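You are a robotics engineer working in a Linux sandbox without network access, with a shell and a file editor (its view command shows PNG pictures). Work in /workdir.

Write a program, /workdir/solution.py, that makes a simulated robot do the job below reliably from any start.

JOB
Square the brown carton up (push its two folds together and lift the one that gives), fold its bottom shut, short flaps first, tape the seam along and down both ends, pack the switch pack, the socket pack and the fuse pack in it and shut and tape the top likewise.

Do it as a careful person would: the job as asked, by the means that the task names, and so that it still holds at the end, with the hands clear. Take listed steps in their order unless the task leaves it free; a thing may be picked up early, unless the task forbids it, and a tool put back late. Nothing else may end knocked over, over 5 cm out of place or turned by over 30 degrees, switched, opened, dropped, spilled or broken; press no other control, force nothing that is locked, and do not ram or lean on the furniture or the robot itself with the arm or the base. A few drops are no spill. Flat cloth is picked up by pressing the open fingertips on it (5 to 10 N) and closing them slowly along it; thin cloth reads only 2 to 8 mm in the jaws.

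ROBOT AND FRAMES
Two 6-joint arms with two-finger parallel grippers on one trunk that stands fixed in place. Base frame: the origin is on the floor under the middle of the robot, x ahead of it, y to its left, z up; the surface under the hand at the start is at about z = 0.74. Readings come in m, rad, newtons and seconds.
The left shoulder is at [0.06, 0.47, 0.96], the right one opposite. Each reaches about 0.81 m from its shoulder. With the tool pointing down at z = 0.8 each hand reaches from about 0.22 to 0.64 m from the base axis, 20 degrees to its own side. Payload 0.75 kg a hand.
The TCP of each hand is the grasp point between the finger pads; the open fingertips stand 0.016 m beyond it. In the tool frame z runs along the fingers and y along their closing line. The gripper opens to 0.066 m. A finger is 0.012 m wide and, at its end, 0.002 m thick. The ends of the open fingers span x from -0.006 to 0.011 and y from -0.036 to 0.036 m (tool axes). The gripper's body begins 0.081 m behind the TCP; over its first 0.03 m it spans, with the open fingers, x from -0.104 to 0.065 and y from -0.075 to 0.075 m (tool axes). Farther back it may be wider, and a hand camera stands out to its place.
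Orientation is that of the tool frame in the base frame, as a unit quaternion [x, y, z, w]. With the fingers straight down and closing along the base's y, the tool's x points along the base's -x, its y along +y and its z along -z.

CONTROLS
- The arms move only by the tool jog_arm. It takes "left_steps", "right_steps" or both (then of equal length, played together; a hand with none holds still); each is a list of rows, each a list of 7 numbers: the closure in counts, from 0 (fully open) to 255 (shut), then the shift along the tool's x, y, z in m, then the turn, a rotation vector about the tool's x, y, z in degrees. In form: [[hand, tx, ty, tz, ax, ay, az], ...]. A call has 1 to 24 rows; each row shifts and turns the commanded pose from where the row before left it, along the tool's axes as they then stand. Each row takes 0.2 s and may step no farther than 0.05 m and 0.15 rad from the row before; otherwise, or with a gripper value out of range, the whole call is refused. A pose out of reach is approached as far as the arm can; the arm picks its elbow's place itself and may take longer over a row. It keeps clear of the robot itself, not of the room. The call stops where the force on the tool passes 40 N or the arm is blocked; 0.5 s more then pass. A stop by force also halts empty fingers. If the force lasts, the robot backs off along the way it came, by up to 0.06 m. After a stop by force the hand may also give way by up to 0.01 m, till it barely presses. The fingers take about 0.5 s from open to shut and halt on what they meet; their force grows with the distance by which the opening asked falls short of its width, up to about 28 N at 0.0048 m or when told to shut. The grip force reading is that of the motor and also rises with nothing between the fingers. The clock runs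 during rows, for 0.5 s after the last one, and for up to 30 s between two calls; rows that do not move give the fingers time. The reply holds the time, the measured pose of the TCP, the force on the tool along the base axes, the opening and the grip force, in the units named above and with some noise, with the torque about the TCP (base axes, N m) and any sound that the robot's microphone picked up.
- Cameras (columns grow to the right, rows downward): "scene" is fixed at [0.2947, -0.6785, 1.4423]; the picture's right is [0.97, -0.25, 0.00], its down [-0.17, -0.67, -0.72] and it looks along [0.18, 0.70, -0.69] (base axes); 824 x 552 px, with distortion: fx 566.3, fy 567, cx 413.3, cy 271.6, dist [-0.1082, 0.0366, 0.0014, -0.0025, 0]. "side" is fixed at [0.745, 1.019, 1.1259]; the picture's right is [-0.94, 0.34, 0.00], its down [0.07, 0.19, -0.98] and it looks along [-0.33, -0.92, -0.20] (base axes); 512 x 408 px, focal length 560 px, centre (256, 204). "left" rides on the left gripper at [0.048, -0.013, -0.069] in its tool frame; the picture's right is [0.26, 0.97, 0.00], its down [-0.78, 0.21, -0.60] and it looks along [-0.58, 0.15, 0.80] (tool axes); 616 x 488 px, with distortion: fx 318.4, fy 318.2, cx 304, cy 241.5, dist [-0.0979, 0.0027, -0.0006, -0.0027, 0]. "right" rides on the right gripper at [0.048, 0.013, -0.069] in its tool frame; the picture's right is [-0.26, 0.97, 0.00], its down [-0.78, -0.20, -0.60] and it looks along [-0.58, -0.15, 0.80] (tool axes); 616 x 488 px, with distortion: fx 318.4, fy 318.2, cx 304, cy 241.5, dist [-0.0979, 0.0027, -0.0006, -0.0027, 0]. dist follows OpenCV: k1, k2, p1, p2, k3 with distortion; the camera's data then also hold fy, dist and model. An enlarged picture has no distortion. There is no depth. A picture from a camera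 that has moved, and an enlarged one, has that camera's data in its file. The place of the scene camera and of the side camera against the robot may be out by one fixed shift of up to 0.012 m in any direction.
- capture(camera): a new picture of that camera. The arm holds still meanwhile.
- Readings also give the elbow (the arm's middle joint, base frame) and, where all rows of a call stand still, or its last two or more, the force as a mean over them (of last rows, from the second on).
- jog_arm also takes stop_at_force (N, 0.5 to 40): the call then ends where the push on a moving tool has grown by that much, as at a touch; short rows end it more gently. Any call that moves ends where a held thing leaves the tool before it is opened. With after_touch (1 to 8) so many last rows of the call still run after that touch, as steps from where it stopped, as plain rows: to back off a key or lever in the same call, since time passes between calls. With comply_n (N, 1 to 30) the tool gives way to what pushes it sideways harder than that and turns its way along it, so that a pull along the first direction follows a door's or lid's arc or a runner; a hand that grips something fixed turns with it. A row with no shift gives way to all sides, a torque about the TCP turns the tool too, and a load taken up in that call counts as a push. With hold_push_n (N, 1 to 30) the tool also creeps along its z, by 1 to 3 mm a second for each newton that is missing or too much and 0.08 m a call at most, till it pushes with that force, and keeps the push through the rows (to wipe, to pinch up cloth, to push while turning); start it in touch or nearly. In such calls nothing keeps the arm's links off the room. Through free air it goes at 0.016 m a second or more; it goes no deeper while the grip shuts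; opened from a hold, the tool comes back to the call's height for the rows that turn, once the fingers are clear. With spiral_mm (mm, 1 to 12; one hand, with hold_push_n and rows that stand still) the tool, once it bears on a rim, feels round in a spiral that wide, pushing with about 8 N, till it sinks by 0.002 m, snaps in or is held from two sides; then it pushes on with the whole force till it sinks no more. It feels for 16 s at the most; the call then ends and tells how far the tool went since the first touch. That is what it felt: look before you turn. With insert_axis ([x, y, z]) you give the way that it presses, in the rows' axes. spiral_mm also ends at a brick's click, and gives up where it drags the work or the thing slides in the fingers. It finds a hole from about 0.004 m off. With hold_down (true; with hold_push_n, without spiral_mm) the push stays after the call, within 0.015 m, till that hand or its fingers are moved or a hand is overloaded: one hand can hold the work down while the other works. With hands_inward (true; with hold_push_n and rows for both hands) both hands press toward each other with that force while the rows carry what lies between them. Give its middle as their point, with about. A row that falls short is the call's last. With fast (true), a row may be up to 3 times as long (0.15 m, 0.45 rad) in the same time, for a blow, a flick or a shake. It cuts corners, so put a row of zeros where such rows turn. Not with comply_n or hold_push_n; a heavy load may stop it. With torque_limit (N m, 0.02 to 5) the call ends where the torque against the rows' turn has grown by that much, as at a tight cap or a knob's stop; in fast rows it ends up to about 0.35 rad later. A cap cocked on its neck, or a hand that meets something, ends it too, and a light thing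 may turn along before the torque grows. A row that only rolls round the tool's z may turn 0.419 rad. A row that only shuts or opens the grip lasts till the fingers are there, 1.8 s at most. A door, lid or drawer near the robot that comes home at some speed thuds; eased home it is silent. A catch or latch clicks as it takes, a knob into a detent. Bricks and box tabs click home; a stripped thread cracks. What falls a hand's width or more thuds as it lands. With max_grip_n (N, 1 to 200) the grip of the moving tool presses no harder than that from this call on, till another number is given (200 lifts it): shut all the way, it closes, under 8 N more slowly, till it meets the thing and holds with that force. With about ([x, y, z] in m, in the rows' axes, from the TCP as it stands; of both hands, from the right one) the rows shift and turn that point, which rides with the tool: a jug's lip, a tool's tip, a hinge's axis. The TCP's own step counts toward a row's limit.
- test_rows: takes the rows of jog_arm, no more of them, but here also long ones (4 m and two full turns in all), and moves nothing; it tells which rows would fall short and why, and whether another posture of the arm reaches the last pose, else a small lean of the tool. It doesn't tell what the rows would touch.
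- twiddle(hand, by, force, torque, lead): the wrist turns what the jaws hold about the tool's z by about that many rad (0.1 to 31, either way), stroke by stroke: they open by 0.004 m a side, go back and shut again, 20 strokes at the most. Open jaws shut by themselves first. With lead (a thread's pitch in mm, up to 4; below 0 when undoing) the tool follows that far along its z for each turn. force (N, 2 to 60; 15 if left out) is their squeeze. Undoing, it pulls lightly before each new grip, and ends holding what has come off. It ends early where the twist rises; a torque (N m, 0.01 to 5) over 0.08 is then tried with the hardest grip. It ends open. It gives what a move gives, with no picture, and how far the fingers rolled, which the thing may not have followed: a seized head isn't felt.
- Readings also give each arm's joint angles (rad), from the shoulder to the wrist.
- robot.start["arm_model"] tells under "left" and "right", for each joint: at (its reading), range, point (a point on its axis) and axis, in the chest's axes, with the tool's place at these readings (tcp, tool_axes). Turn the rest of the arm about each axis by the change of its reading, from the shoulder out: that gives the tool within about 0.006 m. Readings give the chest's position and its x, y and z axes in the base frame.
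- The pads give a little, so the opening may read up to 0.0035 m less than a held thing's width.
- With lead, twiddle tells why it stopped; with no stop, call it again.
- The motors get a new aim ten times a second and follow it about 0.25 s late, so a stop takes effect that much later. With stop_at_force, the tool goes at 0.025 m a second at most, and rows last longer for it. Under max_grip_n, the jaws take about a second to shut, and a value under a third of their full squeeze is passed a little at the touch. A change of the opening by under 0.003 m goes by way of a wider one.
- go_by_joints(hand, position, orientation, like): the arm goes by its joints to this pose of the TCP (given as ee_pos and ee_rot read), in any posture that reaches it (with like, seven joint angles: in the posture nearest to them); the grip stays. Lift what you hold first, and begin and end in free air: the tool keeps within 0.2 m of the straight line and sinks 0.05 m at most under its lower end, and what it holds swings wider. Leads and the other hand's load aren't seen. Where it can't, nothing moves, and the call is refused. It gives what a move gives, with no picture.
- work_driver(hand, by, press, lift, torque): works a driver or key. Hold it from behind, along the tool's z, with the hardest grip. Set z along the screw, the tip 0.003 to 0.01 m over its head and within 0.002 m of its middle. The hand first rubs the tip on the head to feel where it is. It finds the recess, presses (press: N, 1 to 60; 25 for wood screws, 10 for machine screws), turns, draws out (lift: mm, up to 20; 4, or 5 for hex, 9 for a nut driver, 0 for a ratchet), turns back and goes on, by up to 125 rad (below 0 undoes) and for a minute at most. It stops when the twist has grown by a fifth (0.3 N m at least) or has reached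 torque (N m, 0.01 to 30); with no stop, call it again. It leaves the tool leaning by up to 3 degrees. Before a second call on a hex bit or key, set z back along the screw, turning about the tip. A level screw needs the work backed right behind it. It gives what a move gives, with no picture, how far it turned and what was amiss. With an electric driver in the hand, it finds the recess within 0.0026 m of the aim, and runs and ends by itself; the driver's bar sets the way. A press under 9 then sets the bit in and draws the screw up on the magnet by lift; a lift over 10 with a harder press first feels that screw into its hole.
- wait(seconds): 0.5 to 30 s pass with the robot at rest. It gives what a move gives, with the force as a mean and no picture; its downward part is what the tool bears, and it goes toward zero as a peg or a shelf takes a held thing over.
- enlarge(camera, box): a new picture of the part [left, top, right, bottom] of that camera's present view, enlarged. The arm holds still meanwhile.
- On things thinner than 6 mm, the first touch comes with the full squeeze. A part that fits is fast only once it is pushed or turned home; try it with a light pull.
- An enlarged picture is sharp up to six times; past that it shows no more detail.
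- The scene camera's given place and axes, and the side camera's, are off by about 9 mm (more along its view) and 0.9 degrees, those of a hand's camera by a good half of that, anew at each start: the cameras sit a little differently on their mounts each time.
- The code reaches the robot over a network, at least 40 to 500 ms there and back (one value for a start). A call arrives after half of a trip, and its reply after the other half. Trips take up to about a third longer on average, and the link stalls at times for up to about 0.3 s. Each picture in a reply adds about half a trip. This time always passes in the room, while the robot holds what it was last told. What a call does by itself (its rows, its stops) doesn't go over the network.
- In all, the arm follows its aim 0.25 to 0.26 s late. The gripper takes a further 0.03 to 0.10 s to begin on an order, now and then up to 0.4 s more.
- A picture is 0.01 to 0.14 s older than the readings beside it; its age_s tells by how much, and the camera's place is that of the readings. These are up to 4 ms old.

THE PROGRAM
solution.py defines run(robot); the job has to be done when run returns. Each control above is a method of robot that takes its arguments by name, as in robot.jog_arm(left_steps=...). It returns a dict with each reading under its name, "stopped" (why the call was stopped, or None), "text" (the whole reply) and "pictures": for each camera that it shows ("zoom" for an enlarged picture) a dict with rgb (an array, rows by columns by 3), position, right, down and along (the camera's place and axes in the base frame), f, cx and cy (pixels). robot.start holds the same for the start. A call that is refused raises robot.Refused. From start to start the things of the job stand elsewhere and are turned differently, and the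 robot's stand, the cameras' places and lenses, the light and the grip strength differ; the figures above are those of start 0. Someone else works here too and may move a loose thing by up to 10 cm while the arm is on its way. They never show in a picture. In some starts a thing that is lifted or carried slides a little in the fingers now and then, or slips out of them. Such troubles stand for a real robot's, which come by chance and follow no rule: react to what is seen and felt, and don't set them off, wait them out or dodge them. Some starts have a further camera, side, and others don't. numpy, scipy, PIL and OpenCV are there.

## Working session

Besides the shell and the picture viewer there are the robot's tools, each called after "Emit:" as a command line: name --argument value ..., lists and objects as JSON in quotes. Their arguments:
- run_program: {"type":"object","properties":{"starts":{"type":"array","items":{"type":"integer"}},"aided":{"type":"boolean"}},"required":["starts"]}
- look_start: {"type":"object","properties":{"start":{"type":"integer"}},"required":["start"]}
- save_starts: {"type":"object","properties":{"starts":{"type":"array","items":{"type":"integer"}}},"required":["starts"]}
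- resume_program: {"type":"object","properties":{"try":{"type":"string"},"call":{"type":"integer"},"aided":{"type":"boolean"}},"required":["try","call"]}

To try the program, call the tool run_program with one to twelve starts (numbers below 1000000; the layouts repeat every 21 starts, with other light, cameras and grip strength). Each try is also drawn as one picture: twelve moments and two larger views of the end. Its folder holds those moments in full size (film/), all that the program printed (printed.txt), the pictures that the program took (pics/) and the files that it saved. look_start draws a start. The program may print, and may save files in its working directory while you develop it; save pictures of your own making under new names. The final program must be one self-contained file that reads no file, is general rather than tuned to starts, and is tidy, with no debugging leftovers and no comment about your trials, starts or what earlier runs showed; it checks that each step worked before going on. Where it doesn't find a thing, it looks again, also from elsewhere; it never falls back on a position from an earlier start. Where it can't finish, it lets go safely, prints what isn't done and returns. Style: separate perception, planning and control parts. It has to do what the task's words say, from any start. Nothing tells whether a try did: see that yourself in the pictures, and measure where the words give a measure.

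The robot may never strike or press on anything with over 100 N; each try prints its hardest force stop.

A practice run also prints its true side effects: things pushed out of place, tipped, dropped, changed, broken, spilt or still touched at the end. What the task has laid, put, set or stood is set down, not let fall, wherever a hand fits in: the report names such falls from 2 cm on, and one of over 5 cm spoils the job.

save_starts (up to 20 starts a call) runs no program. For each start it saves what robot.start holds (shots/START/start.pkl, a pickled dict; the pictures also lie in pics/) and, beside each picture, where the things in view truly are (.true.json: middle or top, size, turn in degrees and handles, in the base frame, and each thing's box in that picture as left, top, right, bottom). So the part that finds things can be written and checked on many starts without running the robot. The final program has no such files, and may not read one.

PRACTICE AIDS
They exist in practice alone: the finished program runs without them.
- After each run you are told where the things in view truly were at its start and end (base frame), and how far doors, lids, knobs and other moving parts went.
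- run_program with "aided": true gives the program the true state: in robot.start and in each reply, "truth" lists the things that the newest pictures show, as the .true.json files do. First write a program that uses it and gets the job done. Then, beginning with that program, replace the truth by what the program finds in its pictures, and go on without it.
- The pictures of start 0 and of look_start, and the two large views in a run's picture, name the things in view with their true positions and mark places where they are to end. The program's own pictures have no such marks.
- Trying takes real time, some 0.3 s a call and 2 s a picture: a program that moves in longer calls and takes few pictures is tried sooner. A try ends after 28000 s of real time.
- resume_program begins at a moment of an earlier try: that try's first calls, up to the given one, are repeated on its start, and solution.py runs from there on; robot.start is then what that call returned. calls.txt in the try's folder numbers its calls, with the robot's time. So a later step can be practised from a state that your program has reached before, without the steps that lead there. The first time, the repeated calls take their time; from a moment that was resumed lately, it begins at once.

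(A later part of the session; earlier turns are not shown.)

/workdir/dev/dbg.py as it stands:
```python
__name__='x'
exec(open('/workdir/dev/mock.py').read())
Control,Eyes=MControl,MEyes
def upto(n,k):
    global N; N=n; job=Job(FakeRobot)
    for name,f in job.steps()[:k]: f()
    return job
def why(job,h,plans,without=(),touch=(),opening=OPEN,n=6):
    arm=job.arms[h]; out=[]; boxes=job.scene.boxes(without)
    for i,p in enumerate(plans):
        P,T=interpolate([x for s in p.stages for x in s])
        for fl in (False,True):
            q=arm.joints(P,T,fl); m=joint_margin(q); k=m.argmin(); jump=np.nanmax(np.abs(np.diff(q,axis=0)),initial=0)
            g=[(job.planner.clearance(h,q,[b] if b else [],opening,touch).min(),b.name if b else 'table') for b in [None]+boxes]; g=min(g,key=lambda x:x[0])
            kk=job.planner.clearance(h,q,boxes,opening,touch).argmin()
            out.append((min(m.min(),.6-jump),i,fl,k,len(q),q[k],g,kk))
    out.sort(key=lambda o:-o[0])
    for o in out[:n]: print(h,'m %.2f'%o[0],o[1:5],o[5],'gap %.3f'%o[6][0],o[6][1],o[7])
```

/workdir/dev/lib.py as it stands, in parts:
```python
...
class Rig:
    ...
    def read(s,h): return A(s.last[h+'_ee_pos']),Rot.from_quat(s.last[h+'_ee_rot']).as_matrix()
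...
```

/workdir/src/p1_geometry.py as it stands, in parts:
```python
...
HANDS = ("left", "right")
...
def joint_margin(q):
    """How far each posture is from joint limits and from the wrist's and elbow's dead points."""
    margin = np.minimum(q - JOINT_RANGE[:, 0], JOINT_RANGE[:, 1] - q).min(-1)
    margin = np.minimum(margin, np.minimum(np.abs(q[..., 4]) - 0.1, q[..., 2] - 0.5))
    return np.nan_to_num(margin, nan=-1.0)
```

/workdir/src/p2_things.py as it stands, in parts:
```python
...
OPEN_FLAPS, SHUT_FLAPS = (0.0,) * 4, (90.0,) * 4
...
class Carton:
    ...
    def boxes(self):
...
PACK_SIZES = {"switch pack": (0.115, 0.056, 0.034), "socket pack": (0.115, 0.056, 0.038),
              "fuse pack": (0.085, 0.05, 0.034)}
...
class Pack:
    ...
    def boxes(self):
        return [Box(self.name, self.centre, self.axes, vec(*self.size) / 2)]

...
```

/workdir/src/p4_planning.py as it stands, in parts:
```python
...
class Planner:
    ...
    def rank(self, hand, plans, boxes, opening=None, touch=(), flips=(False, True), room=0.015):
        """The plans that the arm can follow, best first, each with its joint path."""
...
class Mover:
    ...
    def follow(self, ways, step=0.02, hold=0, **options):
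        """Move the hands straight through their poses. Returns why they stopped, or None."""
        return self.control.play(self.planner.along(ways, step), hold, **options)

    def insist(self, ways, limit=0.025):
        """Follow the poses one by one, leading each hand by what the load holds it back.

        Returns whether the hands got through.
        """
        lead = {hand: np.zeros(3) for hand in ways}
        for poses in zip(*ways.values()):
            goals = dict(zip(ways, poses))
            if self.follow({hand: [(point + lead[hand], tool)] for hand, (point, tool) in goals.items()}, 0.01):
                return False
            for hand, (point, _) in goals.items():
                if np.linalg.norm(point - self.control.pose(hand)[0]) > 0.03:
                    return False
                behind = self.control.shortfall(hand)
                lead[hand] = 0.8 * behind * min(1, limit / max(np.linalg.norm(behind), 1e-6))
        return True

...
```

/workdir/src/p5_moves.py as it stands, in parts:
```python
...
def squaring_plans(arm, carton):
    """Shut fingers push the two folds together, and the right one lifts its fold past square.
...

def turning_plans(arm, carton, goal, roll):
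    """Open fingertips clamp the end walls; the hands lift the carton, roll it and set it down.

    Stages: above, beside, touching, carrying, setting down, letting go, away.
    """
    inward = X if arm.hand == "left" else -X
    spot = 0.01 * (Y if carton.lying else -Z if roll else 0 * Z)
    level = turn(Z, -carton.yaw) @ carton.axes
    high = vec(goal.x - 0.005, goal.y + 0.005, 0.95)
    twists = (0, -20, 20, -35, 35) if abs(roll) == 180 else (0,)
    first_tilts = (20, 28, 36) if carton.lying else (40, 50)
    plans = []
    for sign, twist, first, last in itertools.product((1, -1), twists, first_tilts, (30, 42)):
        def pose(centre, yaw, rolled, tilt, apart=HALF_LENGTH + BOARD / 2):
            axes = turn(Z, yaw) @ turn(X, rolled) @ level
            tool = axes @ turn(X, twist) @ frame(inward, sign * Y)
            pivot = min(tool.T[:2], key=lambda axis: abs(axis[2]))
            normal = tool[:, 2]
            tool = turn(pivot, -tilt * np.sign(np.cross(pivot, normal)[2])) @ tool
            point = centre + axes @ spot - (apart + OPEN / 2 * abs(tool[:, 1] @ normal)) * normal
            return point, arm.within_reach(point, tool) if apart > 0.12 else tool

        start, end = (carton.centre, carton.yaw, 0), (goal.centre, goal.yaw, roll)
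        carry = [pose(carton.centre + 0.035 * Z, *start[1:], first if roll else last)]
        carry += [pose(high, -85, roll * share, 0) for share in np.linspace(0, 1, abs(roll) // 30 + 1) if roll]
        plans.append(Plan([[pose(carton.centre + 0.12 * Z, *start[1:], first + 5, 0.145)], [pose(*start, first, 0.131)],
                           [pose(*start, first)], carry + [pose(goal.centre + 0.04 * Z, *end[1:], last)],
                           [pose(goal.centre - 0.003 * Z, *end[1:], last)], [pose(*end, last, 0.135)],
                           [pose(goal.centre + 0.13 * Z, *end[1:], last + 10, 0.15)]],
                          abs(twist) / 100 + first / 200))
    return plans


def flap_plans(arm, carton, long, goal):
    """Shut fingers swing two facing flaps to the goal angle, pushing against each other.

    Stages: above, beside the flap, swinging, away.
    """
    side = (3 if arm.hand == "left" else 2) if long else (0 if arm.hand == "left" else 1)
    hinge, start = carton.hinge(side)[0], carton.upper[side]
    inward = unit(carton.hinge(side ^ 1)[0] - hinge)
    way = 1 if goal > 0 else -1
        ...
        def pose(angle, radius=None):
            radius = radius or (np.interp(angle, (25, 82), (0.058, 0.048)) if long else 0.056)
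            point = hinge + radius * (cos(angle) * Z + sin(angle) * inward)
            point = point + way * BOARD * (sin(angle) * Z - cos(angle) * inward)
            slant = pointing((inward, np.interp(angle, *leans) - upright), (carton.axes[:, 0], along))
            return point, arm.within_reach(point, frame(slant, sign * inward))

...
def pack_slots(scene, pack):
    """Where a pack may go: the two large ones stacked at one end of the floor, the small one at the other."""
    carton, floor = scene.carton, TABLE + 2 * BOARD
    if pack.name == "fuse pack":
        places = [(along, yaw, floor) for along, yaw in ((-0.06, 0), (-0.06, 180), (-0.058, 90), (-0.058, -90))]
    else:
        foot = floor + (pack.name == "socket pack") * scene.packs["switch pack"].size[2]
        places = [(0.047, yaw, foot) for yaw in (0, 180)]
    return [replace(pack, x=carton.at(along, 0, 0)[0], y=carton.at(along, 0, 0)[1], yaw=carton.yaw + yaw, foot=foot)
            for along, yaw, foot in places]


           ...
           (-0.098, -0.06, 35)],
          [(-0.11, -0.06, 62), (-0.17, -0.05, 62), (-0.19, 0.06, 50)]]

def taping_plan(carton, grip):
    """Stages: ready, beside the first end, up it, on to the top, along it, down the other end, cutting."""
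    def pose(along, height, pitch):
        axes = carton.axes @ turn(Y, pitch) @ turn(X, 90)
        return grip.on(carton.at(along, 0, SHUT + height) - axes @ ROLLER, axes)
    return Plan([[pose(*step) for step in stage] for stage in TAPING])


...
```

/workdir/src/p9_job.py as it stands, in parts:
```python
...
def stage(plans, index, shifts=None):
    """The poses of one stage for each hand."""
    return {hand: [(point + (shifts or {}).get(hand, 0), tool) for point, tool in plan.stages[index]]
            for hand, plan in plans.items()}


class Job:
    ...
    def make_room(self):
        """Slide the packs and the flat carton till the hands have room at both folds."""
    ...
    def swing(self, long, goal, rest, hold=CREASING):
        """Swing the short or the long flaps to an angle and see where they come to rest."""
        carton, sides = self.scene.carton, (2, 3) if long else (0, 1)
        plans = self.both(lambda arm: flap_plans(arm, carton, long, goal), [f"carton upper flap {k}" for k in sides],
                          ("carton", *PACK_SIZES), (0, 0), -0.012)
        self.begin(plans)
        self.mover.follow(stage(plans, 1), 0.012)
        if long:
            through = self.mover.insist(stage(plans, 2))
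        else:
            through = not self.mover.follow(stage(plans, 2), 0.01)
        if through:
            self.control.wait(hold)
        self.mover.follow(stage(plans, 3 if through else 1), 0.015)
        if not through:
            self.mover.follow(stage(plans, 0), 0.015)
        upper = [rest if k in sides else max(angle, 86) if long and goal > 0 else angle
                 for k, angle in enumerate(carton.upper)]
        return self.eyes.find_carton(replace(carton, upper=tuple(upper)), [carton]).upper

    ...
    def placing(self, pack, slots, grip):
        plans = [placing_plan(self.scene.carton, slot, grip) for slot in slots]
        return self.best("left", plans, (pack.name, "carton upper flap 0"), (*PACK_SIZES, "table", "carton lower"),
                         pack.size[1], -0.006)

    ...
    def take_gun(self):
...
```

```bash
cd /workdir; cat > /tmp/a.py <<'E'
exec(open('/workdir/dev/dbg.py').read())
j=upto(19,3); c=j.scene.carton; print(c)
for h in HANDS: why(j,h,flap_plans(j.arms[h],c,False,158),('carton upper flap 0','carton upper flap 1'),('carton',),0,3)
c=j.scene.carton=replace(c,upper=(88,88,0,0))
for h in HANDS: why(j,h,flap_plans(j.arms[h],c,True,94),('carton upper flap 2','carton upper flap 3'),('carton',),0,3)
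E
OMP_NUM_THREADS=1 python3 /tmp/a.py
```

```text
Carton(x=np.float64(0.38), y=np.float64(-0.09), yaw=np.float64(-42.0), lying=False, corner=92.0, upper=(np.float64(0.0), np.float64(0.0), np.float64(0.0), np.float64(0.0)), lower=(0.0, 0.0, 0.0, 0.0))
left m 0.39 (1, False, np.int64(16), 25) [ 1.106  0.761  0.885 -0.089  1.277  1.96 ] gap -0.013 carton upper flap 3 13
left m 0.37 (0, False, np.int64(16), 25) [ 1.113  0.768  0.871 -0.09   1.284 -1.175] gap -0.013 carton upper flap 2 13
left m -0.05 (0, True, np.int64(13), 25) [ 1.116  0.766  0.995  3.108 -1.3    1.962] gap -0.013 carton upper flap 2 13
right m 0.29 (0, False, np.int64(4), 25) [ 0.401  0.748  0.792  0.521  1.814 -0.361] gap -0.013 carton upper flap 3 13
right m 0.12 (1, False, np.int64(12), 25) [0.67  0.583 1.29  0.136 1.293 2.934] gap -0.013 carton upper flap 2 13
right m 0.00 (1, True, np.int64(13), 25) [ 0.658  0.598  1.299 -3.051 -1.262 -0.209] gap -0.013 carton upper flap 2 13
left m 0.46 (3, False, np.int64(14), 23) [0.994 0.578 1.312 0.079 0.558 0.165] gap 0.032 carton upper flap 0 14
left m 0.29 (4, False, np.int64(22), 23) [0.913 0.596 0.786 0.166 1.191 0.127] gap 0.043 carton upper flap 0 14
left m 0.29 (5, False, np.int64(9), 23) [0.872 0.742 0.786 0.342 1.223 0.084] gap 0.059 carton upper flap 0 14
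right m 0.16 (0, False, np.int64(14), 23) [0.864 0.078 2.102 0.019 0.263 1.547] gap 0.061 carton wall 2 14
right m 0.16 (1, False, np.int64(14), 23) [ 0.876  0.078  2.102 -0.011  0.263 -1.556] gap 0.054 carton wall 2 14
right m -0.08 (0, True, np.int64(22), 23) [ 0.864 -0.102  1.772 -3.137 -0.925 -1.58 ] gap 0.061 carton wall 2 14
```

```bash
cd /workdir; for r in 043 044 045; do echo == $r; grep -v choose runs/${r}_start19/printed.txt | cut -c1-200 | sed 's/h \[[^]]*\]//; s/ftf=1//; s/ltf=1//; s/rtf=-1//' | head -32; done
```

```text
== 043
1  C [ 0.381 -0.105  0.866] az-42  bbf=-2 btf=2 fbf=-2 lbf=62  rbf=60  rw=87 [ 2. -2. -3.] [-13.  -7.  -4.]
  settle left [-3.  0. 10.] [-1. -1. -1.]
  settle right [ 3. -1. -3.] [ 1. -0. -1.]
6 S136 C [ 0.382 -0.105  0.866] az-42  bbf=-2 btf=2 fbf=-2 lbf=127  rbf=131  rw=87 [-6. 10. -0.] [0. 3. 4.]
7 S10 C [ 0.382 -0.105  0.866] az-42  bbf=-1 btf=2 fbf=-1 lbf=68  rbf=68  rw=87 [ 0.  1. -5.] [-14.  -7.  -7.]
10 L0 C [ 0.382 -0.105  0.866] az-42  bbf=-1 btf=2 fbf=-1 lbf=68  rbf=68  rw=87 [1. 1. 3.] [0. 1. 4.]
11 L30 C [ 0.399 -0.098  0.866] az-44  bbf=7 btf=4 fbf=7 ftf=-2 lbf=68  rbf=68  rw=90 [-1. 19.  2.] [-15. -16.   1.]
Traceback (most recent call last):
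  File "solution.py", line 263, in run
    short(g,mx)
    ~~~~~^^^^^^
  File "solution.py", line 256, in short
    return pair(g,('left bottom flap','right bottom flap'),lambda h,n,u,t:lean((n,t)),[[(10,.14,25)],[(60,.055,22),(90,.055,15),(120,.055,10),(mx,.055,5)],[(120,.055,10),(90,.055,15),(60,.055,22),(10,
  File "solution.py", line 248, in pair
    approach(g,h,pose(h,SY[h],*K[0][0]),f)
    ~~~~~~~~^^^^^^^^^^^^^^^^^^^^^^^^^^^^^^
  File "solution.py", line 235, in approach
    g.jmove(h,pose[0],pose[1],flip,g=pose[2] if len(pose)>2 else None,free=True)
    ~~~~~~~^^^^^^^^^^^^^^^^^^^^^^^^^^^^^^^^^^^^^^^^^^^^^^^^^^^^^^^^^^^^^^^^^^^^^
  File "solution.py", line 119, in jmove
    if not inlim(q1): print('  LIMIT',h,np.round(np.degrees(q1)))
           ~~~~~^^^^
  File "solution.py", line 22, in inlim
    def inlim(q,m=.02): return bool(((q>LIM[:,0]+m)&(q<LIM[:,1]-m)).all())
                                      ^^^^^^^^^^^^
TypeError: '<' not supported between instances of 'float' and 'NoneType'
== 044
1  C [ 0.381 -0.105  0.866] az-42  bbf=-2 btf=2 fbf=-2 lbf=62  rbf=60  rw=87 [ 2. -2. -3.] [-13.  -7.  -4.]
  settle left [-3. -0. 10.] [-1. -1.  0.]
  settle right [ 3. -1. -4.] [ 1.  0. -2.]
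6 S138 C [ 0.381 -0.105  0.866] az-42  bbf=-2 btf=2 fbf=-2 lbf=125  rbf=132  rw=87 [-1.  3.  2.] [1. 2. 4.]
6 held C [ 0.381 -0.105  0.866] az-42  bbf=-1 btf=2 fbf=-1 lbf=127  rbf=133  rw=87 [-2.  1.  3.] [-2.  1.  4.]
7 S10 C [ 0.383 -0.105  0.866] az-42  bbf=-1 btf=2 fbf=-1 lbf=76  rbf=80  rw=88 [ 1. -0. -4.] [-14.  -7.  -6.]
10 L0 C [ 0.383 -0.105  0.866] az-42  bbf=-1 btf=2 fbf=-1 lbf=76  rbf=80  rw=88 [1. 0. 4.] [1. 1. 3.]
11 L30 C [ 0.398 -0.098  0.866] az-43  bbf=14 btf=3 fbf=10 ftf=-2 lbf=76  rbf=80  rw=90 [-2. 18.  0.] [-14. -15.   1.]
15 S144 C [ 0.395 -0.098  0.866] az-40  bbf=1 btf=1 fbf=1 lbf=133  rbf=139  rw=89 [-5.  9.  1.] [0. 0. 5.]
15 held C [ 0.395 -0.098  0.866] az-40  bbf=1 btf=1 fbf=1 lbf=134  rbf=140  rw=89 [-0.  2.  2.] [-1.  0.  4.]
16 S10 C [ 0.395 -0.099  0.866] az-40  bbf=1 btf=1 fbf=1 lbf=81  rbf=84  rw=89 [ 2. -2. -4.] [-3. -1. -5.]
19 L0 C [ 0.395 -0.099  0.866] az-40  bbf=1 btf=1 fbf=1 lbf=81  rbf=84  rw=89 [0. 1. 3.] [1. 0. 4.]
20 L30 C [ 0.41  -0.09   0.866] az-40  bbf=22 btf=1 fbf=12 lbf=81  rbf=85  rw=89 [-4. 15. -1.] [ -9. -12.   0.]
24 S150 C [ 0.401 -0.095  0.866] az-37  bbf=7 btf=2 fbf=1 lbf=138  rbf=146  rw=88 [-4.  8.  5.] [2. 1. 5.]
24 held C [ 0.401 -0.095  0.866] az-37  bbf=7 btf=2 fbf=1 lbf=138  rbf=147  rw=88 [-3.  5.  5.] [-5. -2.  3.]
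25 S10 C [ 0.401 -0.095  0.866] az-37  bbf=7 btf=2 fbf=1 lbf=84  rbf=89  rw=88 [ 0. -1. -4.] [ 4.  3. -0.]
28 L0 C [ 0.401 -0.095  0.866] az-37  bbf=7 btf=2 fbf=1 lbf=84  rbf=89  rw=88 [ 1. -0.  4.] [2. 1. 4.]
29 L30 C [ 0.416 -0.086  0.866] az-37  bbf=22 btf=1 fbf=11 lbf=84  rbf=89  rw=88 [-4. 16. -1.] [ -8. -12.   0.]
33 S158 C [ 0.408 -0.089  0.866] az-34  bbf=8 btf=2 fbf=1 lbf=142  rbf=151  rw=87 [ 4. -4.  8.] [0. 4. 9.]
33 held C [ 0.408 -0.089  0.866] az-34  bbf=8 btf=2 fbf=1 lbf=143  rbf=151  rw=87 [-2.  3.  7.] [-1.  4.  6.]
34 S10 C [ 0.408 -0.089  0.866] az-34  bbf=8 btf=2 fbf=1 lbf=87  rbf=92  rw=87 [ 0.  0. -4.] [ 0.  1. -5.]
  settle left [ 3.  1. -3.] [ 1.  0. -4.]
38 L0 C [ 0.408 -0.089  0.866] az-34  bbf=8 btf=2 fbf=1 lbf=87  rbf=92  rw=87 [2. 0. 4.] [1. 0. 4.]
39 L30 C [ 0.423 -0.08   0.866] az-34  bbf=24 btf=2 fbf=11 lbf=87  rbf=92  rw=88 [-5. 16. -1.] [ -8. -12.   0.]
== 045
1  C [ 0.395 -0.097  0.866] az-39  bbf=1 btf=1 fbf=1 lbf=81  rbf=85  rw=88 [ 3. -5. -2.] [-3. -1. -4.]
  settle left [-2.  0.  9.] [1. 1. 2.]
  settle right [ 2. -1.  8.] [ 1.  1. -2.]
6 0 C [ 0.395 -0.097  0.866] az-39  bbf=1 btf=1 fbf=1 lbf=81  rbf=85  rw=88 [ 1. -1.  3.] [-0.  2.  3.]
     [array([0., 0., 0.]), array([ 0.,  0., -2.])]
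7 0 C [ 0.393 -0.101  0.866] az-39  bbf=3 btf=1 fbf=2 lbf=81  rbf=85  rw=88 [-7. 12. -3.] [-4. -6. -2.]
     [array([4., 2., 2.]), array([-0., -1., -2.])]
8 12 C [ 0.398 -0.097  0.866] az-40  bbf=10 btf=1 fbf=8 lbf=81  rbf=85  rw=88 [-4. 12. -0.] [-6. -9.  0.]
     [array([14., 10.,  3.]), array([ 0., -3., -2.])]
9 25 C [ 0.405 -0.092  0.866] az-39  bbf=23 btf=3 fbf=14 lbf=81  rbf=85  rw=89 [-3. 16. -1.] [ -8. -13.   0.]
     [array([26., 18.,  3.]), array([ 1., -4., -2.])]
10 40 C [ 0.411 -0.086  0.866] az-40  bbf=27 btf=7 fbf=15 ftf=-5 lbf=82  rbf=85  rw=89 [-4. 21.  7.] [ -7. -12.  15.]
     [array([43., 32.,  9.]), array([ 0., -7.,  4.])]
11 55 C [ 0.422 -0.079  0.865] az-42  bbf=31 btf=13 fbf=19 ftf=-12 lbf=83  rbf=86  rw=89 [ 4. 13. 14.] [-10. -14.  22.]
     [array([58., 40., 18.]), array([ 5., -4., 18.])]
12 70 C [ 0.4   -0.101  0.866] az-42  bbf=60 btf=-2 fbf=76 1 lbf=89  rbf=89  rw=91 [4. 2. 9.] [ 4. -2.  8.]
     [array([26., 12., 14.]), array([ 8., -2.,  6.])]
13 82 C [ 0.397 -0.1    0.866] az-43  bbf=81 btf=-2 fbf=75 1 lbf=89  rbf=89  rw=92 [3. 0. 8.] [5. 3. 4.]
     [array([20.,  7., 13.]), array([ 7., -2.,  8.])]
14 92 C [ 0.397 -0.1    0.866] az-43  bbf=90 btf=-2 fbf=89 1 lbf=90  rbf=90  rw=92 [ 3. -0. 10.] [1. 1. 8.]
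     [array([18.,  6., 15.]), array([ 6., -1.,  6.])]
18  C [ 0.397 -0.1    0.866] az-43  bbf=90 btf=-2 fbf=90 1 lbf=90  rbf=90  rw=92 [3. 0. 9.] [-0. -0.  8.]
19  C [ 0.396 -0.099  0.866] az-42  bbf=53 fbf=53 ftf=2 lbf=88  rbf=88  rw=92 [-8. 10. -4.] [-1. -0. -5.]
```

```bash
cd /workdir; python3 - <<'E'
f='/workdir/src/p5_moves.py'; s=open(f).read()
s=s.replace('''            radius = radius or (np.interp(angle, (25, 82), (0.058, 0.048)) if long else 0.056)
''','''            radius = radius or np.interp(angle, (25, 82) if long else (110, 158), (0.057, 0.047))
''')
open(f,'w').write(s)
f='/workdir/src/p9_job.py'; s=open(f).read()
s=s.replace('''        if long:
            through = self.mover.insist(stage(plans, 2))
        else:
            through = not self.mover.follow(stage(plans, 2), 0.01)
''','''        through = self.mover.insist(stage(plans, 2))
''')
open(f,'w').write(s)
f='/workdir/src/p4_planning.py'; s=open(f).read()
s=s.replace("self.control.pose(hand)[0]) > 0.03:","self.control.pose(hand)[0]) > 0.045:")
open(f,'w').write(s)
E
OMP_NUM_THREADS=1 python3 dev/mock.py 19 -v
```

```text
== layout 19
look the table over 0s 2 0
    r room 0.078 margin 0.56 slide
    slide right [ 0.365 -0.124  0.748] -> [ 0.355 -0.124  0.748] op 0.066
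    l room 0.018 margin 0.30 cost 0.00 r room 0.015 margin 0.57 cost 0.00 push_folds
square the carton up 2s 29 4
    l room 0.029 margin 0.37 cost 0.10 r room 0.035 margin 0.24 cost 0.10 carry
stand the carton bottom up 0s 42 6
    l room -0.005 margin 0.37 cost 0.00 r room -0.005 margin 0.30 cost 0.00 swing
    l room 0.032 margin 0.46 cost 0.00 r room 0.054 margin 0.16 cost 0.00 swing
fold the bottom shut 1s 73 10
    r room 0.014 margin 0.06 take_gun
FAILED tape the bottom the gun cannot reach the seam ['<module>', 'tape', 'lay_tape']
```

```bash
cd /workdir; cat > /tmp/a.py <<'E'
exec(open('/workdir/dev/dbg.py').read())
j=upto(19,4); c=j.scene.carton; print(c); g=j.take_gun()
for c in (c,replace(c,lower=SHUT_FLAPS)):
  for dx,dy,da in ((0,0,0),(.02,0,0),(0,-.02,0),(0,.03,0),(0,0,6),(0,0,-6)):
    j.scene.carton=replace(c,x=c.x+dx,y=c.y+dy,yaw=c.yaw+da); print(dx,dy,da,end=' ')
    why(j,'right',[taping_plan(j.scene.carton,g)],('carton',*PACK_SIZES),('table',),.022,1)
E
OMP_NUM_THREADS=1 python3 /tmp/a.py
```

```text
Carton(x=np.float64(0.38), y=np.float64(-0.09), yaw=np.float64(-42.0), lying=False, corner=92.0, upper=(np.float64(88.0), np.float64(88.0), np.float64(53.0), np.float64(53.0)), lower=(0.0, 0.0, 0.0, 0.0))
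0 0 0 right m -1.00 (0, False, np.int64(56), 57) [1.676   nan   nan   nan   nan   nan] gap 0.061 platform 50
0.02 0 0 right m -0.19 (0, False, np.int64(56), 57) [ 1.638  0.808  0.311 -0.97   1.674  0.218] gap 0.079 platform 50
0 -0.02 0 right m 0.17 (0, False, np.int64(56), 57) [ 1.68   0.616  0.669 -0.974  1.613  0.377] gap 0.061 platform 50
0 0.03 0 right m -1.00 (0, False, np.int64(55), 57) [1.654   nan   nan   nan   nan   nan] gap 0.061 platform 50
0 0 6 right m 0.36 (0, False, np.int64(56), 57) [ 1.711  0.508  0.856 -0.956  1.51   0.401] gap 0.050 platform 50
0 0 -6 right m -1.00 (0, False, np.int64(54), 57) [1.608   nan   nan   nan   nan   nan] gap 0.072 platform 50
0 0 0 right m 0.29 (0, False, np.int64(8), 57) [ 0.6    0.105  1.888  0.27   0.395 -0.482] gap 0.048 platform 53
0.02 0 0 right m 0.32 (0, False, np.int64(8), 57) [ 0.57   0.156  1.82   0.307  0.42  -0.535] gap 0.065 platform 41
0 -0.02 0 right m 0.30 (0, False, np.int64(8), 57) [ 0.553  0.073  1.931  0.355  0.398 -0.595] gap 0.048 platform 53
0 0.03 0 right m -0.08 (0, False, np.int64(56), 57) [ 1.67   0.886  0.422 -0.971  1.593  0.39 ] gap 0.048 platform 53
0 0 6 right m 0.35 (0, False, np.int64(8), 57) [ 0.57   0.15   1.828  0.459  0.454 -0.748] gap 0.036 platform 53
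0 0 -6 right m -1.00 (0, False, np.int64(56), 57) [1.638   nan   nan   nan   nan   nan] gap 0.061 platform 53
```

```bash
cd /workdir; sed -i 's/\[(-0.11, -0.06, 62), (-0.17, -0.05, 62), (-0.19, 0.06, 50)\]\]/[(-0.11, -0.06, 62), (-0.155, -0.045, 62), (-0.16, 0.08, 66)]]/' src/p5_moves.py; OMP_NUM_THREADS=1 python3 /tmp/a.py;  OMP_NUM_THREADS=1 python3 dev/mock.py 19 -v | tail -n +10
```

```text
Carton(x=np.float64(0.38), y=np.float64(-0.09), yaw=np.float64(-42.0), lying=False, corner=92.0, upper=(np.float64(88.0), np.float64(88.0), np.float64(53.0), np.float64(53.0)), lower=(0.0, 0.0, 0.0, 0.0))
0 0 0 right m 0.34 (0, False, np.int64(56), 57) [ 1.508  0.391  0.836 -0.728  1.45   0.411] gap 0.073 platform 49
0.02 0 0 right m 0.32 (0, False, np.int64(56), 57) [ 1.464  0.4    0.821 -0.709  1.427  0.376] gap 0.091 leaflet 0
0 -0.02 0 right m 0.48 (0, False, np.int64(56), 57) [ 1.505  0.296  0.983 -0.732  1.409  0.445] gap 0.073 platform 49
0 0.03 0 right m -0.00 (0, False, np.int64(56), 57) [ 1.512  0.59   0.497 -0.724  1.558  0.321] gap 0.073 platform 49
0 0 6 right m 0.48 (0, False, np.int64(56), 57) [ 1.517  0.248  1.054 -0.696  1.334  0.391] gap 0.064 platform 49
0 0 -6 right m -0.02 (0, False, np.int64(56), 57) [ 1.493  0.597  0.484 -0.763  1.613  0.373] gap 0.083 platform 49
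0 0 0 right m 0.29 (0, False, np.int64(8), 57) [ 0.6    0.105  1.888  0.27   0.395 -0.482] gap 0.063 platform 41
0.02 0 0 right m 0.32 (0, False, np.int64(8), 57) [ 0.57   0.156  1.82   0.307  0.42  -0.535] gap 0.065 platform 41
0 -0.02 0 right m 0.30 (0, False, np.int64(8), 57) [ 0.553  0.073  1.931  0.355  0.398 -0.595] gap 0.063 platform 41
0 0.03 0 right m 0.30 (0, False, np.int64(8), 57) [ 0.665  0.159  1.815  0.149  0.401 -0.322] gap 0.063 platform 41
0 0 6 right m 0.35 (0, False, np.int64(8), 57) [ 0.57   0.15   1.828  0.459  0.454 -0.748] gap 0.053 platform 51
0 0 -6 right m 0.26 (0, False, np.int64(8), 57) [ 0.636  0.066  1.939  0.014  0.364 -0.144] gap 0.065 platform 41
    l room 0.032 margin 0.46 cost 0.00 r room 0.054 margin 0.16 cost 0.00 swing
fold the bottom shut 1s 73 10
    r room 0.014 margin 0.06 take_gun
    r room 0.073 margin 0.34 lay_tape
    r room 0.014 margin 0.06 lay_back
tape the bottom 2s 126 15
    l room 0.015 margin 0.03 cost 0.55 r room 0.053 margin 0.18 cost 0.20 carry
    l room 0.015 margin 0.12 cost 0.60 r room 0.037 margin 0.16 cost 0.20 carry
stand the carton on its bottom 2s 141 17
    l room 0.057 margin 0.45 cost 0.00 r room 0.045 margin 0.33 cost 0.00 swing
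    l room 0.066 margin 0.40 cost 0.00 r room 0.121 margin 0.40 cost 0.00 swing
open the top flaps wide 1s 172 21
    l room 0.012 margin 0.47 put_inTraceback (most recent call last):
  File "/workdir/dev/mock.py", line 70, in <module>
    t=time.time(); f()
                   ~^^
  File "prog", line 1799, in <lambda>
  File "prog", line 2037, in pack
  File "prog", line 2080, in put_in
  File "prog", line 1153, in pack_slots
KeyError: 'switch pack'
```

```bash
cd /workdir; sed -i 's/(-0.16, 0.08, 66)/(-0.15, 0.08, 72)/; s/scene.packs\["switch pack"\].size\[2\]/PACK_SIZES["switch pack"][2]/' src/p5_moves.py;  OMP_NUM_THREADS=1 python3 dev/mock.py 19 -v | tail -n +20; OMP_NUM_THREADS=1 python3 dev/mock.py 0 1 2 3 4 5 6 7 8 9 > /tmp/m1 & OMP_NUM_THREADS=1 python3 dev/mock.py 10 11 12 13 14 15 16 17 18 > /tmp/m2; wait; cat /tmp/m1 /tmp/m2 | grep -v "swing\|lay_back"
```

```text
    l room 0.066 margin 0.40 cost 0.00 r room 0.121 margin 0.40 cost 0.00 swing
open the top flaps wide 2s 172 21
    l room 0.012 margin 0.47 put_in
    l room 0.002 margin 0.14 put_in
pack the switch pack 4s 186 25
    l room 0.032 margin 0.25 put_in
    l room 0.003 margin 0.20 put_in
pack the socket pack 3s 201 29
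FAILED pack the fuse pack the fuse pack is not in the carton ['<module>', '<lambda>', 'pack']
== layout 0
    slide left [0.319 0.161 0.774] -> [0.244 0.146 0.774] op 0.066
    slide right [ 0.281 -0.081  0.748] -> [ 0.351 -0.091  0.748] op 0.066
    slide left [0.244 0.146 0.774] -> [0.244 0.116 0.774] op 0.066
    slide left [0.244 0.116 0.774] -> [0.289 0.161 0.774] op 0.066
    l room 0.015 margin 0.03 cost 0.55 r room 0.036 margin 0.18 cost 0.20 carry
FAILED pack the fuse pack the fuse pack is not in the carton ['<module>', '<lambda>', 'pack']
== layout 1
    slide left [0.352 0.118 0.774] -> [0.382 0.148 0.774] op 0.066
    slide left [0.492 0.094 0.778] -> [0.507 0.094 0.778] op 0.066
    slide right [ 0.321 -0.158  0.748] -> [ 0.381 -0.118  0.748] op 0.066
FAILED square the carton up the hands cannot both reach their places ['<module>', 'square', 'push_folds', 'both', 'g', 'pair']
== layout 2
    slide right [ 0.461 -0.192  0.748] -> [ 0.421 -0.172  0.748] op 0.066
FAILED square the carton up the hands cannot both reach their places ['<module>', 'square', 'push_folds', 'both', 'g', 'pair']
== layout 3
    slide left [0.394 0.199 0.774] -> [0.304 0.199 0.774] op 0.066
    slide right [ 0.446 -0.051  0.748] -> [ 0.436 -0.011  0.748] op 0.066
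    l room 0.015 margin 0.03 cost 0.55 r room 0.033 margin 0.18 cost 0.20 carry
FAILED pack the fuse pack the fuse pack is not in the carton ['<module>', '<lambda>', 'pack']
== layout 4
    slide left [0.312 0.188 0.774] -> [0.252 0.173 0.774] op 0.066
    l room 0.015 margin 0.03 cost 0.55 r room 0.036 margin 0.18 cost 0.20 carry
== layout 5
    slide left [0.316 0.207 0.774] -> [0.271 0.207 0.774] op 0.066
    slide right [ 0.375 -0.065  0.748] -> [ 0.365 -0.065  0.748] op 0.066
    l room 0.015 margin 0.03 cost 0.55 r room 0.029 margin 0.18 cost 0.20 carry
    slide left [0.605 0.085 0.774] -> [0.515 0.13  0.774] op 0.059
== layout 6
    slide left [0.512 0.232 0.778] -> [0.647 0.142 0.778] op 0.039
    slide left [ 0.469 -0.007  0.748] -> [ 0.459 -0.007  0.748] op 0.066
    r room 0.012 margin 0.02 take_gun
    l room 0.015 margin 0.03 cost 0.55 r room 0.057 margin 0.18 cost 0.20 carry
    slide left [0.36  0.249 0.774] -> [0.345 0.249 0.774] op 0.066
    l room 0.045 margin 0.02 put_in
    l room 0.049 margin 0.03 put_in
    l room -0.005 margin 0.41 put_in
== layout 7
    slide left [0.32  0.227 0.774] -> [0.38  0.257 0.774] op 0.066
    slide right [ 0.379 -0.098  0.748] -> [ 0.359 -0.078  0.748] op 0.066
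    l room 0.015 margin 0.03 cost 0.55 r room 0.043 margin 0.18 cost 0.20 carry
    slide left [0.667 0.234 0.774] -> [0.562 0.234 0.774] op 0.066
== layout 8
    slide left [0.325 0.151 0.774] -> [0.28  0.151 0.774] op 0.066
    slide right [ 0.392 -0.08   0.748] -> [ 0.372 -0.06   0.748] op 0.066
    slide right [ 0.372 -0.06   0.748] -> [ 0.372 -0.07   0.748] op 0.066
    l room 0.015 margin 0.03 cost 0.55 r room 0.028 margin 0.18 cost 0.20 carry
    l room 0.040 margin 0.03 put_in
== layout 9
    slide left [0.35  0.055 0.774] -> [0.275 0.13  0.774] op 0.066
    slide right [ 0.413 -0.186  0.748] -> [ 0.413 -0.166  0.748] op 0.066
    r room 0.014 margin 0.04 take_gun
    l room 0.015 margin 0.03 cost 0.55 r room 0.036 margin 0.18 cost 0.20 carry
FAILED pack the fuse pack the fuse pack is not in the carton ['<module>', '<lambda>', 'pack']
== layout 10
    slide left [0.312 0.076 0.774] -> [0.312 0.136 0.774] op 0.066
    slide left [0.423 0.083 0.778] -> [0.423 0.113 0.778] op 0.066
    slide left [0.536 0.095 0.774] -> [0.566 0.14  0.774] op 0.066
    slide right [ 0.408 -0.195  0.748] -> [ 0.428 -0.175  0.748] op 0.066
    l room -0.003 margin 0.03 cost 0.00 r room 0.058 margin 0.45 cost 0.00 push_folds
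    l room 0.015 margin 0.03 cost 0.55 r room 0.036 margin 0.18 cost 0.20 carry
== layout 11
    l room 0.015 margin 0.03 cost 0.55 r room 0.038 margin 0.18 cost 0.20 carry
    slide left [0.656 0.091 0.774] -> [0.566 0.181 0.774] op 0.066
== layout 12
    slide left [0.345 0.004 0.748] -> [0.355 0.004 0.748] op 0.066
    l room 0.015 margin 0.03 cost 0.55 r room 0.026 margin 0.18 cost 0.20 carry
    slide left [0.257 0.225 0.774] -> [0.302 0.225 0.774] op 0.066
    l room -0.005 margin 0.41 put_in
== layout 13
    slide left [0.381 0.132 0.774] -> [0.411 0.162 0.774] op 0.066
    slide right [ 0.325 -0.128  0.748] -> [ 0.365 -0.058  0.748] op 0.066
    l room 0.015 margin 0.03 cost 0.55 r room 0.022 margin 0.18 cost 0.20 carry
FAILED pack the fuse pack the fuse pack is not in the carton ['<module>', '<lambda>', 'pack']
== layout 14
    slide left [0.364 0.114 0.774] -> [0.289 0.144 0.774] op 0.066
    l room 0.015 margin 0.03 cost 0.55 r room 0.057 margin 0.18 cost 0.20 carry
    slide left [0.654 0.108 0.774] -> [0.534 0.138 0.774] op 0.066
== layout 15
    slide left [0.343 0.049 0.774] -> [0.268 0.109 0.774] op 0.066
    slide right [ 0.375 -0.186  0.748] -> [ 0.365 -0.176  0.748] op 0.066
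    slide right [ 0.365 -0.176  0.748] -> [ 0.375 -0.166  0.748] op 0.066
    slide left [0.268 0.109 0.774] -> [0.358 0.139 0.774] op 0.066
    l room 0.015 margin 0.03 cost 0.55 r room 0.050 margin 0.18 cost 0.20 carry
    slide left [0.6   0.036 0.778] -> [0.57  0.081 0.778] op 0.066
== layout 16
    slide left [0.241 0.068 0.774] -> [0.241 0.128 0.774] op 0.066
    slide left [0.392 0.076 0.778] -> [0.452 0.121 0.778] op 0.066
    slide right [ 0.31  -0.168  0.748] -> [ 0.36  -0.158  0.748] op 0.066
    l room 0.015 margin 0.03 cost 0.55 r room 0.036 margin 0.18 cost 0.20 carry
FAILED pack the fuse pack the fuse pack is not in the carton ['<module>', '<lambda>', 'pack']
== layout 17
    slide left [0.311 0.213 0.774] -> [0.386 0.258 0.774] op 0.066
    slide left [ 0.364 -0.042  0.748] -> [0.364 0.028 0.748] op 0.066
    slide left [0.364 0.028 0.748] -> [0.354 0.028 0.748] op 0.066
    slide left [0.559 0.078 0.774] -> [0.499 0.108 0.774] op 0.066
== layout 18
    slide right [ 0.411 -0.055  0.748] -> [ 0.371 -0.055  0.748] op 0.066
    l room 0.015 margin 0.03 cost 0.55 r room 0.045 margin 0.18 cost 0.20 carry
```

```bash
cd /workdir; cat > /tmp/a.py <<'E'
exec(open('/workdir/dev/dbg.py').read())
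for n in (1,2):
    j=upto(n,1); j.make_room(); c=j.scene.carton; print(c.x,c.y,c.yaw)
    for h in HANDS: why(j,h,squaring_plans(j.arms[h],c),('carton',),('table',),0,2)
j=upto(19,5); c=j.scene.carton; goal=replace(j.work,lower=SHUT_FLAPS)
for r in (180,-180):
    P=turning_plans(j.arms['left'],c,goal,r); print(r); why(j,'left',P,('carton',),n=10)
E
OMP_NUM_THREADS=1 python3 /tmp/a.py | sed 's/np.int64//'
```

```text
0.3988778360091808 -0.15440955347243757 -64.0
left m -0.91 (1, False, (13), 24) [ 1.037  0.675  1.836  1.846  0.05  -0.34 ] gap 0.018 table 16
left m -1.00 (0, True, (13), 24) [ 1.047  0.674  1.838 -1.236 -0.045 -0.391] gap -0.017 platform 21
right m 0.44 (1, False, (3), 28) [ 0.074  0.777  1.511  0.54   1.127 -0.684] gap 0.004 gun roll 3
right m 0.43 (0, True, (0), 28) [ 0.07   0.643  1.528 -2.627 -1.229 -0.623] gap 0.002 gun roll 3
0.43750524823068504 -0.20851590932319508 -66.0
left m -0.35 (1, False, (14), 24) [0.998 0.809 1.59  1.423 0.104 0.034] gap 0.018 table 16
left m -0.38 (0, True, (14), 24) [ 1.006  0.808  1.593 -1.704 -0.098  0.025] gap 0.018 table 17
right m 0.38 (0, True, (3), 28) [-0.05   0.843  1.373 -2.647 -1.224 -0.71 ] gap 0.001 gun roll 3
right m 0.37 (1, False, (3), 28) [-0.047  0.853  1.352  0.493  1.232 -0.702] gap 0.001 gun roll 3
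180
left m 0.08 (36, True, (23), 84) [ 0.668  0.524  2.039 -0.903 -1.187  2.974] gap -0.033 platform 76
left m 0.08 (37, True, (23), 86) [ 0.668  0.524  2.039 -0.903 -1.187  2.974] gap -0.019 platform 77
left m 0.08 (38, True, (25), 86) [ 0.668  0.524  2.039 -0.903 -1.187  2.974] gap -0.033 platform 78
left m 0.08 (39, True, (25), 88) [ 0.668  0.524  2.039 -0.903 -1.187  2.974] gap -0.019 platform 79
left m 0.03 (12, True, (1), 74) [ 1.081  0.097  2.073 -1.689 -0.134  2.371] gap -0.048 platform 66
left m 0.03 (13, True, (1), 74) [ 1.081  0.097  2.073 -1.689 -0.134  2.371] gap -0.032 platform 66
left m 0.03 (33, False, (1), 74) [1.088 0.096 2.084 1.529 0.127 2.298] gap 0.015 platform 66
left m 0.02 (35, False, (0), 75) [1.021 0.094 1.937 0.767 0.427 3.03 ] gap 0.015 platform 67
left m 0.02 (14, True, (0), 75) [ 1.015  0.099  1.922 -2.381 -0.437  3.035] gap -0.048 platform 67
left m 0.02 (15, True, (0), 75) [ 1.015  0.099  1.922 -2.381 -0.437  3.035] gap -0.032 platform 67
-180
left m 0.12 (35, True, (72), 75) [ 1.051  0.233  2.102 -1.219 -0.223  1.861] gap 0.015 platform 67
left m 0.10 (15, False, (67), 75) [1.096 0.531 2.147 2.954 0.532 0.856] gap -0.032 platform 67
left m 0.09 (34, True, (74), 75) [ 1.12   0.135  2.172 -0.284 -0.188  0.987] gap 0.004 platform 68
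left m 0.03 (16, True, (59), 84) [ 0.668  0.469  2.042 -0.921 -1.155  3.02 ] gap -0.047 platform 76
left m 0.03 (17, True, (59), 86) [ 0.668  0.469  2.042 -0.921 -1.155  3.02 ] gap -0.035 platform 76
left m 0.03 (18, True, (61), 86) [ 0.668  0.469  2.042 -0.921 -1.155  3.02 ] gap -0.047 platform 78
left m 0.03 (19, True, (61), 88) [ 0.668  0.469  2.042 -0.921 -1.155  3.02 ] gap -0.035 platform 78
left m 0.03 (13, False, (1), 74) [ 1.081  0.097  2.073  1.453  0.134 -0.771] gap -0.032 platform 66
left m 0.03 (32, True, (1), 74) [ 1.088  0.096  2.084 -1.612 -0.127 -0.843] gap 0.004 platform 67
left m 0.03 (33, True, (1), 74) [ 1.088  0.096  2.084 -1.612 -0.127 -0.843] gap 0.015 platform 66
```

```bash
cd /workdir; cat > /tmp/a.py <<'E'
exec(open('/workdir/dev/dbg.py').read())
src=''.join(open('/workdir/src/p5_moves.py').read())
a=src.index('def turning_plans'); b=src.index('def flap_plans'); code=src[a:b]
code=code.replace('(0, -20, 20, -35, 35)','TW').replace('else (40, 50)','else FT').replace('(30, 42)','LT').replace('abs(twist) / 100 + first / 200))','abs(twist) / 100 + first / 200,(sign,twist,first,last)))').replace('-85','YAW')
exec(code)
j=upto(19,5); c=j.scene.carton; goal=replace(j.work,lower=SHUT_FLAPS)
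TW=range(-90,91,15); FT=(25,35,50,62); LT=(25,35,50,62)
for YAW in (-85,-70):
  for h in HANDS:
    for r in (180,-180):
        P=turning_plans(j.arms[h],c,goal,r); R=j.planner.rank(h,P,j.scene.boxes(('carton',)))
        R=sorted([p for p in R if p.room>0],key=lambda p:-joint_margin(p.path).min())
        print(YAW,h,r,[(p.label,round(float(joint_margin(p.path).min()),2),round(float(p.room),3)) for p in R[:7]])
E
OMP_NUM_THREADS=1 python3 /tmp/a.py | sed 's/np.int64//'
```

```text
Traceback (most recent call last):
  File "/tmp/a.py", line 6, in <module>
    j=upto(19,5); c=j.scene.carton; goal=replace(j.work,lower=SHUT_FLAPS)
  File "<string>", line 6, in upto
  File "prog", line 1794, in <lambda>
  File "prog", line 1924, in turn_over
  File "prog", line 1934, in carry
  File "prog", line 1814, in both
  File "prog", line 1934, in <lambda>
  File "<string>", line 13, in turning_plans
NameError: name 'LT' is not defined
```

```bash
cd /workdir; sed -i 's/^exec(code)$//; s/^TW=range/exec(code); TW=range/' /tmp/a.py; OMP_NUM_THREADS=1 python3 /tmp/a.py | sed 's/np.int64//'
```

```text
-85 left 180 [((-1, 60, 25, 62), 0.19, 0.003), ((1, -30, 25, 62), 0.17, 0.017), ((-1, 60, 25, 50), 0.09, 0.003)]
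-85 left -180 []
-85 right 180 [((1, -45, 50, 62), 0.55, 0.045), ((1, -45, 62, 62), 0.55, 0.045), ((1, -60, 62, 62), 0.53, 0.043), ((1, -60, 50, 62), 0.52, 0.043), ((1, -75, 62, 62), 0.45, 0.042), ((1, -75, 50, 62), 0.44, 0.042), ((1, -45, 50, 50), 0.43, 0.04)]
-85 right -180 [((-1, -60, 62, 62), 0.54, 0.043), ((-1, -60, 50, 62), 0.52, 0.043), ((-1, -75, 62, 62), 0.46, 0.042), ((-1, -75, 50, 62), 0.43, 0.042), ((-1, -60, 50, 50), 0.41, 0.037), ((-1, -60, 62, 50), 0.41, 0.037), ((-1, -75, 50, 50), 0.34, 0.035)]
-70 left 180 [((-1, 30, 35, 62), 0.27, 0.005), ((-1, 30, 50, 62), 0.27, 0.005), ((-1, 30, 62, 62), 0.27, 0.005), ((-1, 60, 25, 62), 0.19, 0.003), ((1, -30, 25, 62), 0.17, 0.017), ((-1, 60, 25, 50), 0.09, 0.003)]
-70 left -180 [((1, 30, 25, 62), 0.24, 0.009), ((1, 30, 35, 62), 0.24, 0.009), ((1, 30, 50, 62), 0.24, 0.009), ((1, 30, 62, 62), 0.24, 0.009), ((1, 90, 25, 50), 0.19, 0.003), ((-1, -90, 25, 50), 0.19, 0.003)]
-70 right 180 [((1, -60, 50, 62), 0.5, 0.043), ((1, -60, 62, 62), 0.5, 0.043), ((1, -45, 50, 62), 0.5, 0.045), ((1, -45, 62, 62), 0.5, 0.045), ((1, -75, 62, 62), 0.45, 0.042), ((1, -75, 50, 62), 0.44, 0.042), ((1, 15, 50, 62), 0.44, 0.049)]
-70 right -180 [((-1, -60, 50, 62), 0.5, 0.043), ((-1, -60, 62, 62), 0.5, 0.043), ((-1, -75, 62, 62), 0.46, 0.042), ((-1, -75, 50, 62), 0.43, 0.042), ((-1, -60, 50, 50), 0.41, 0.037), ((-1, -60, 62, 50), 0.41, 0.037), ((-1, 15, 50, 62), 0.39, 0.049)]
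```

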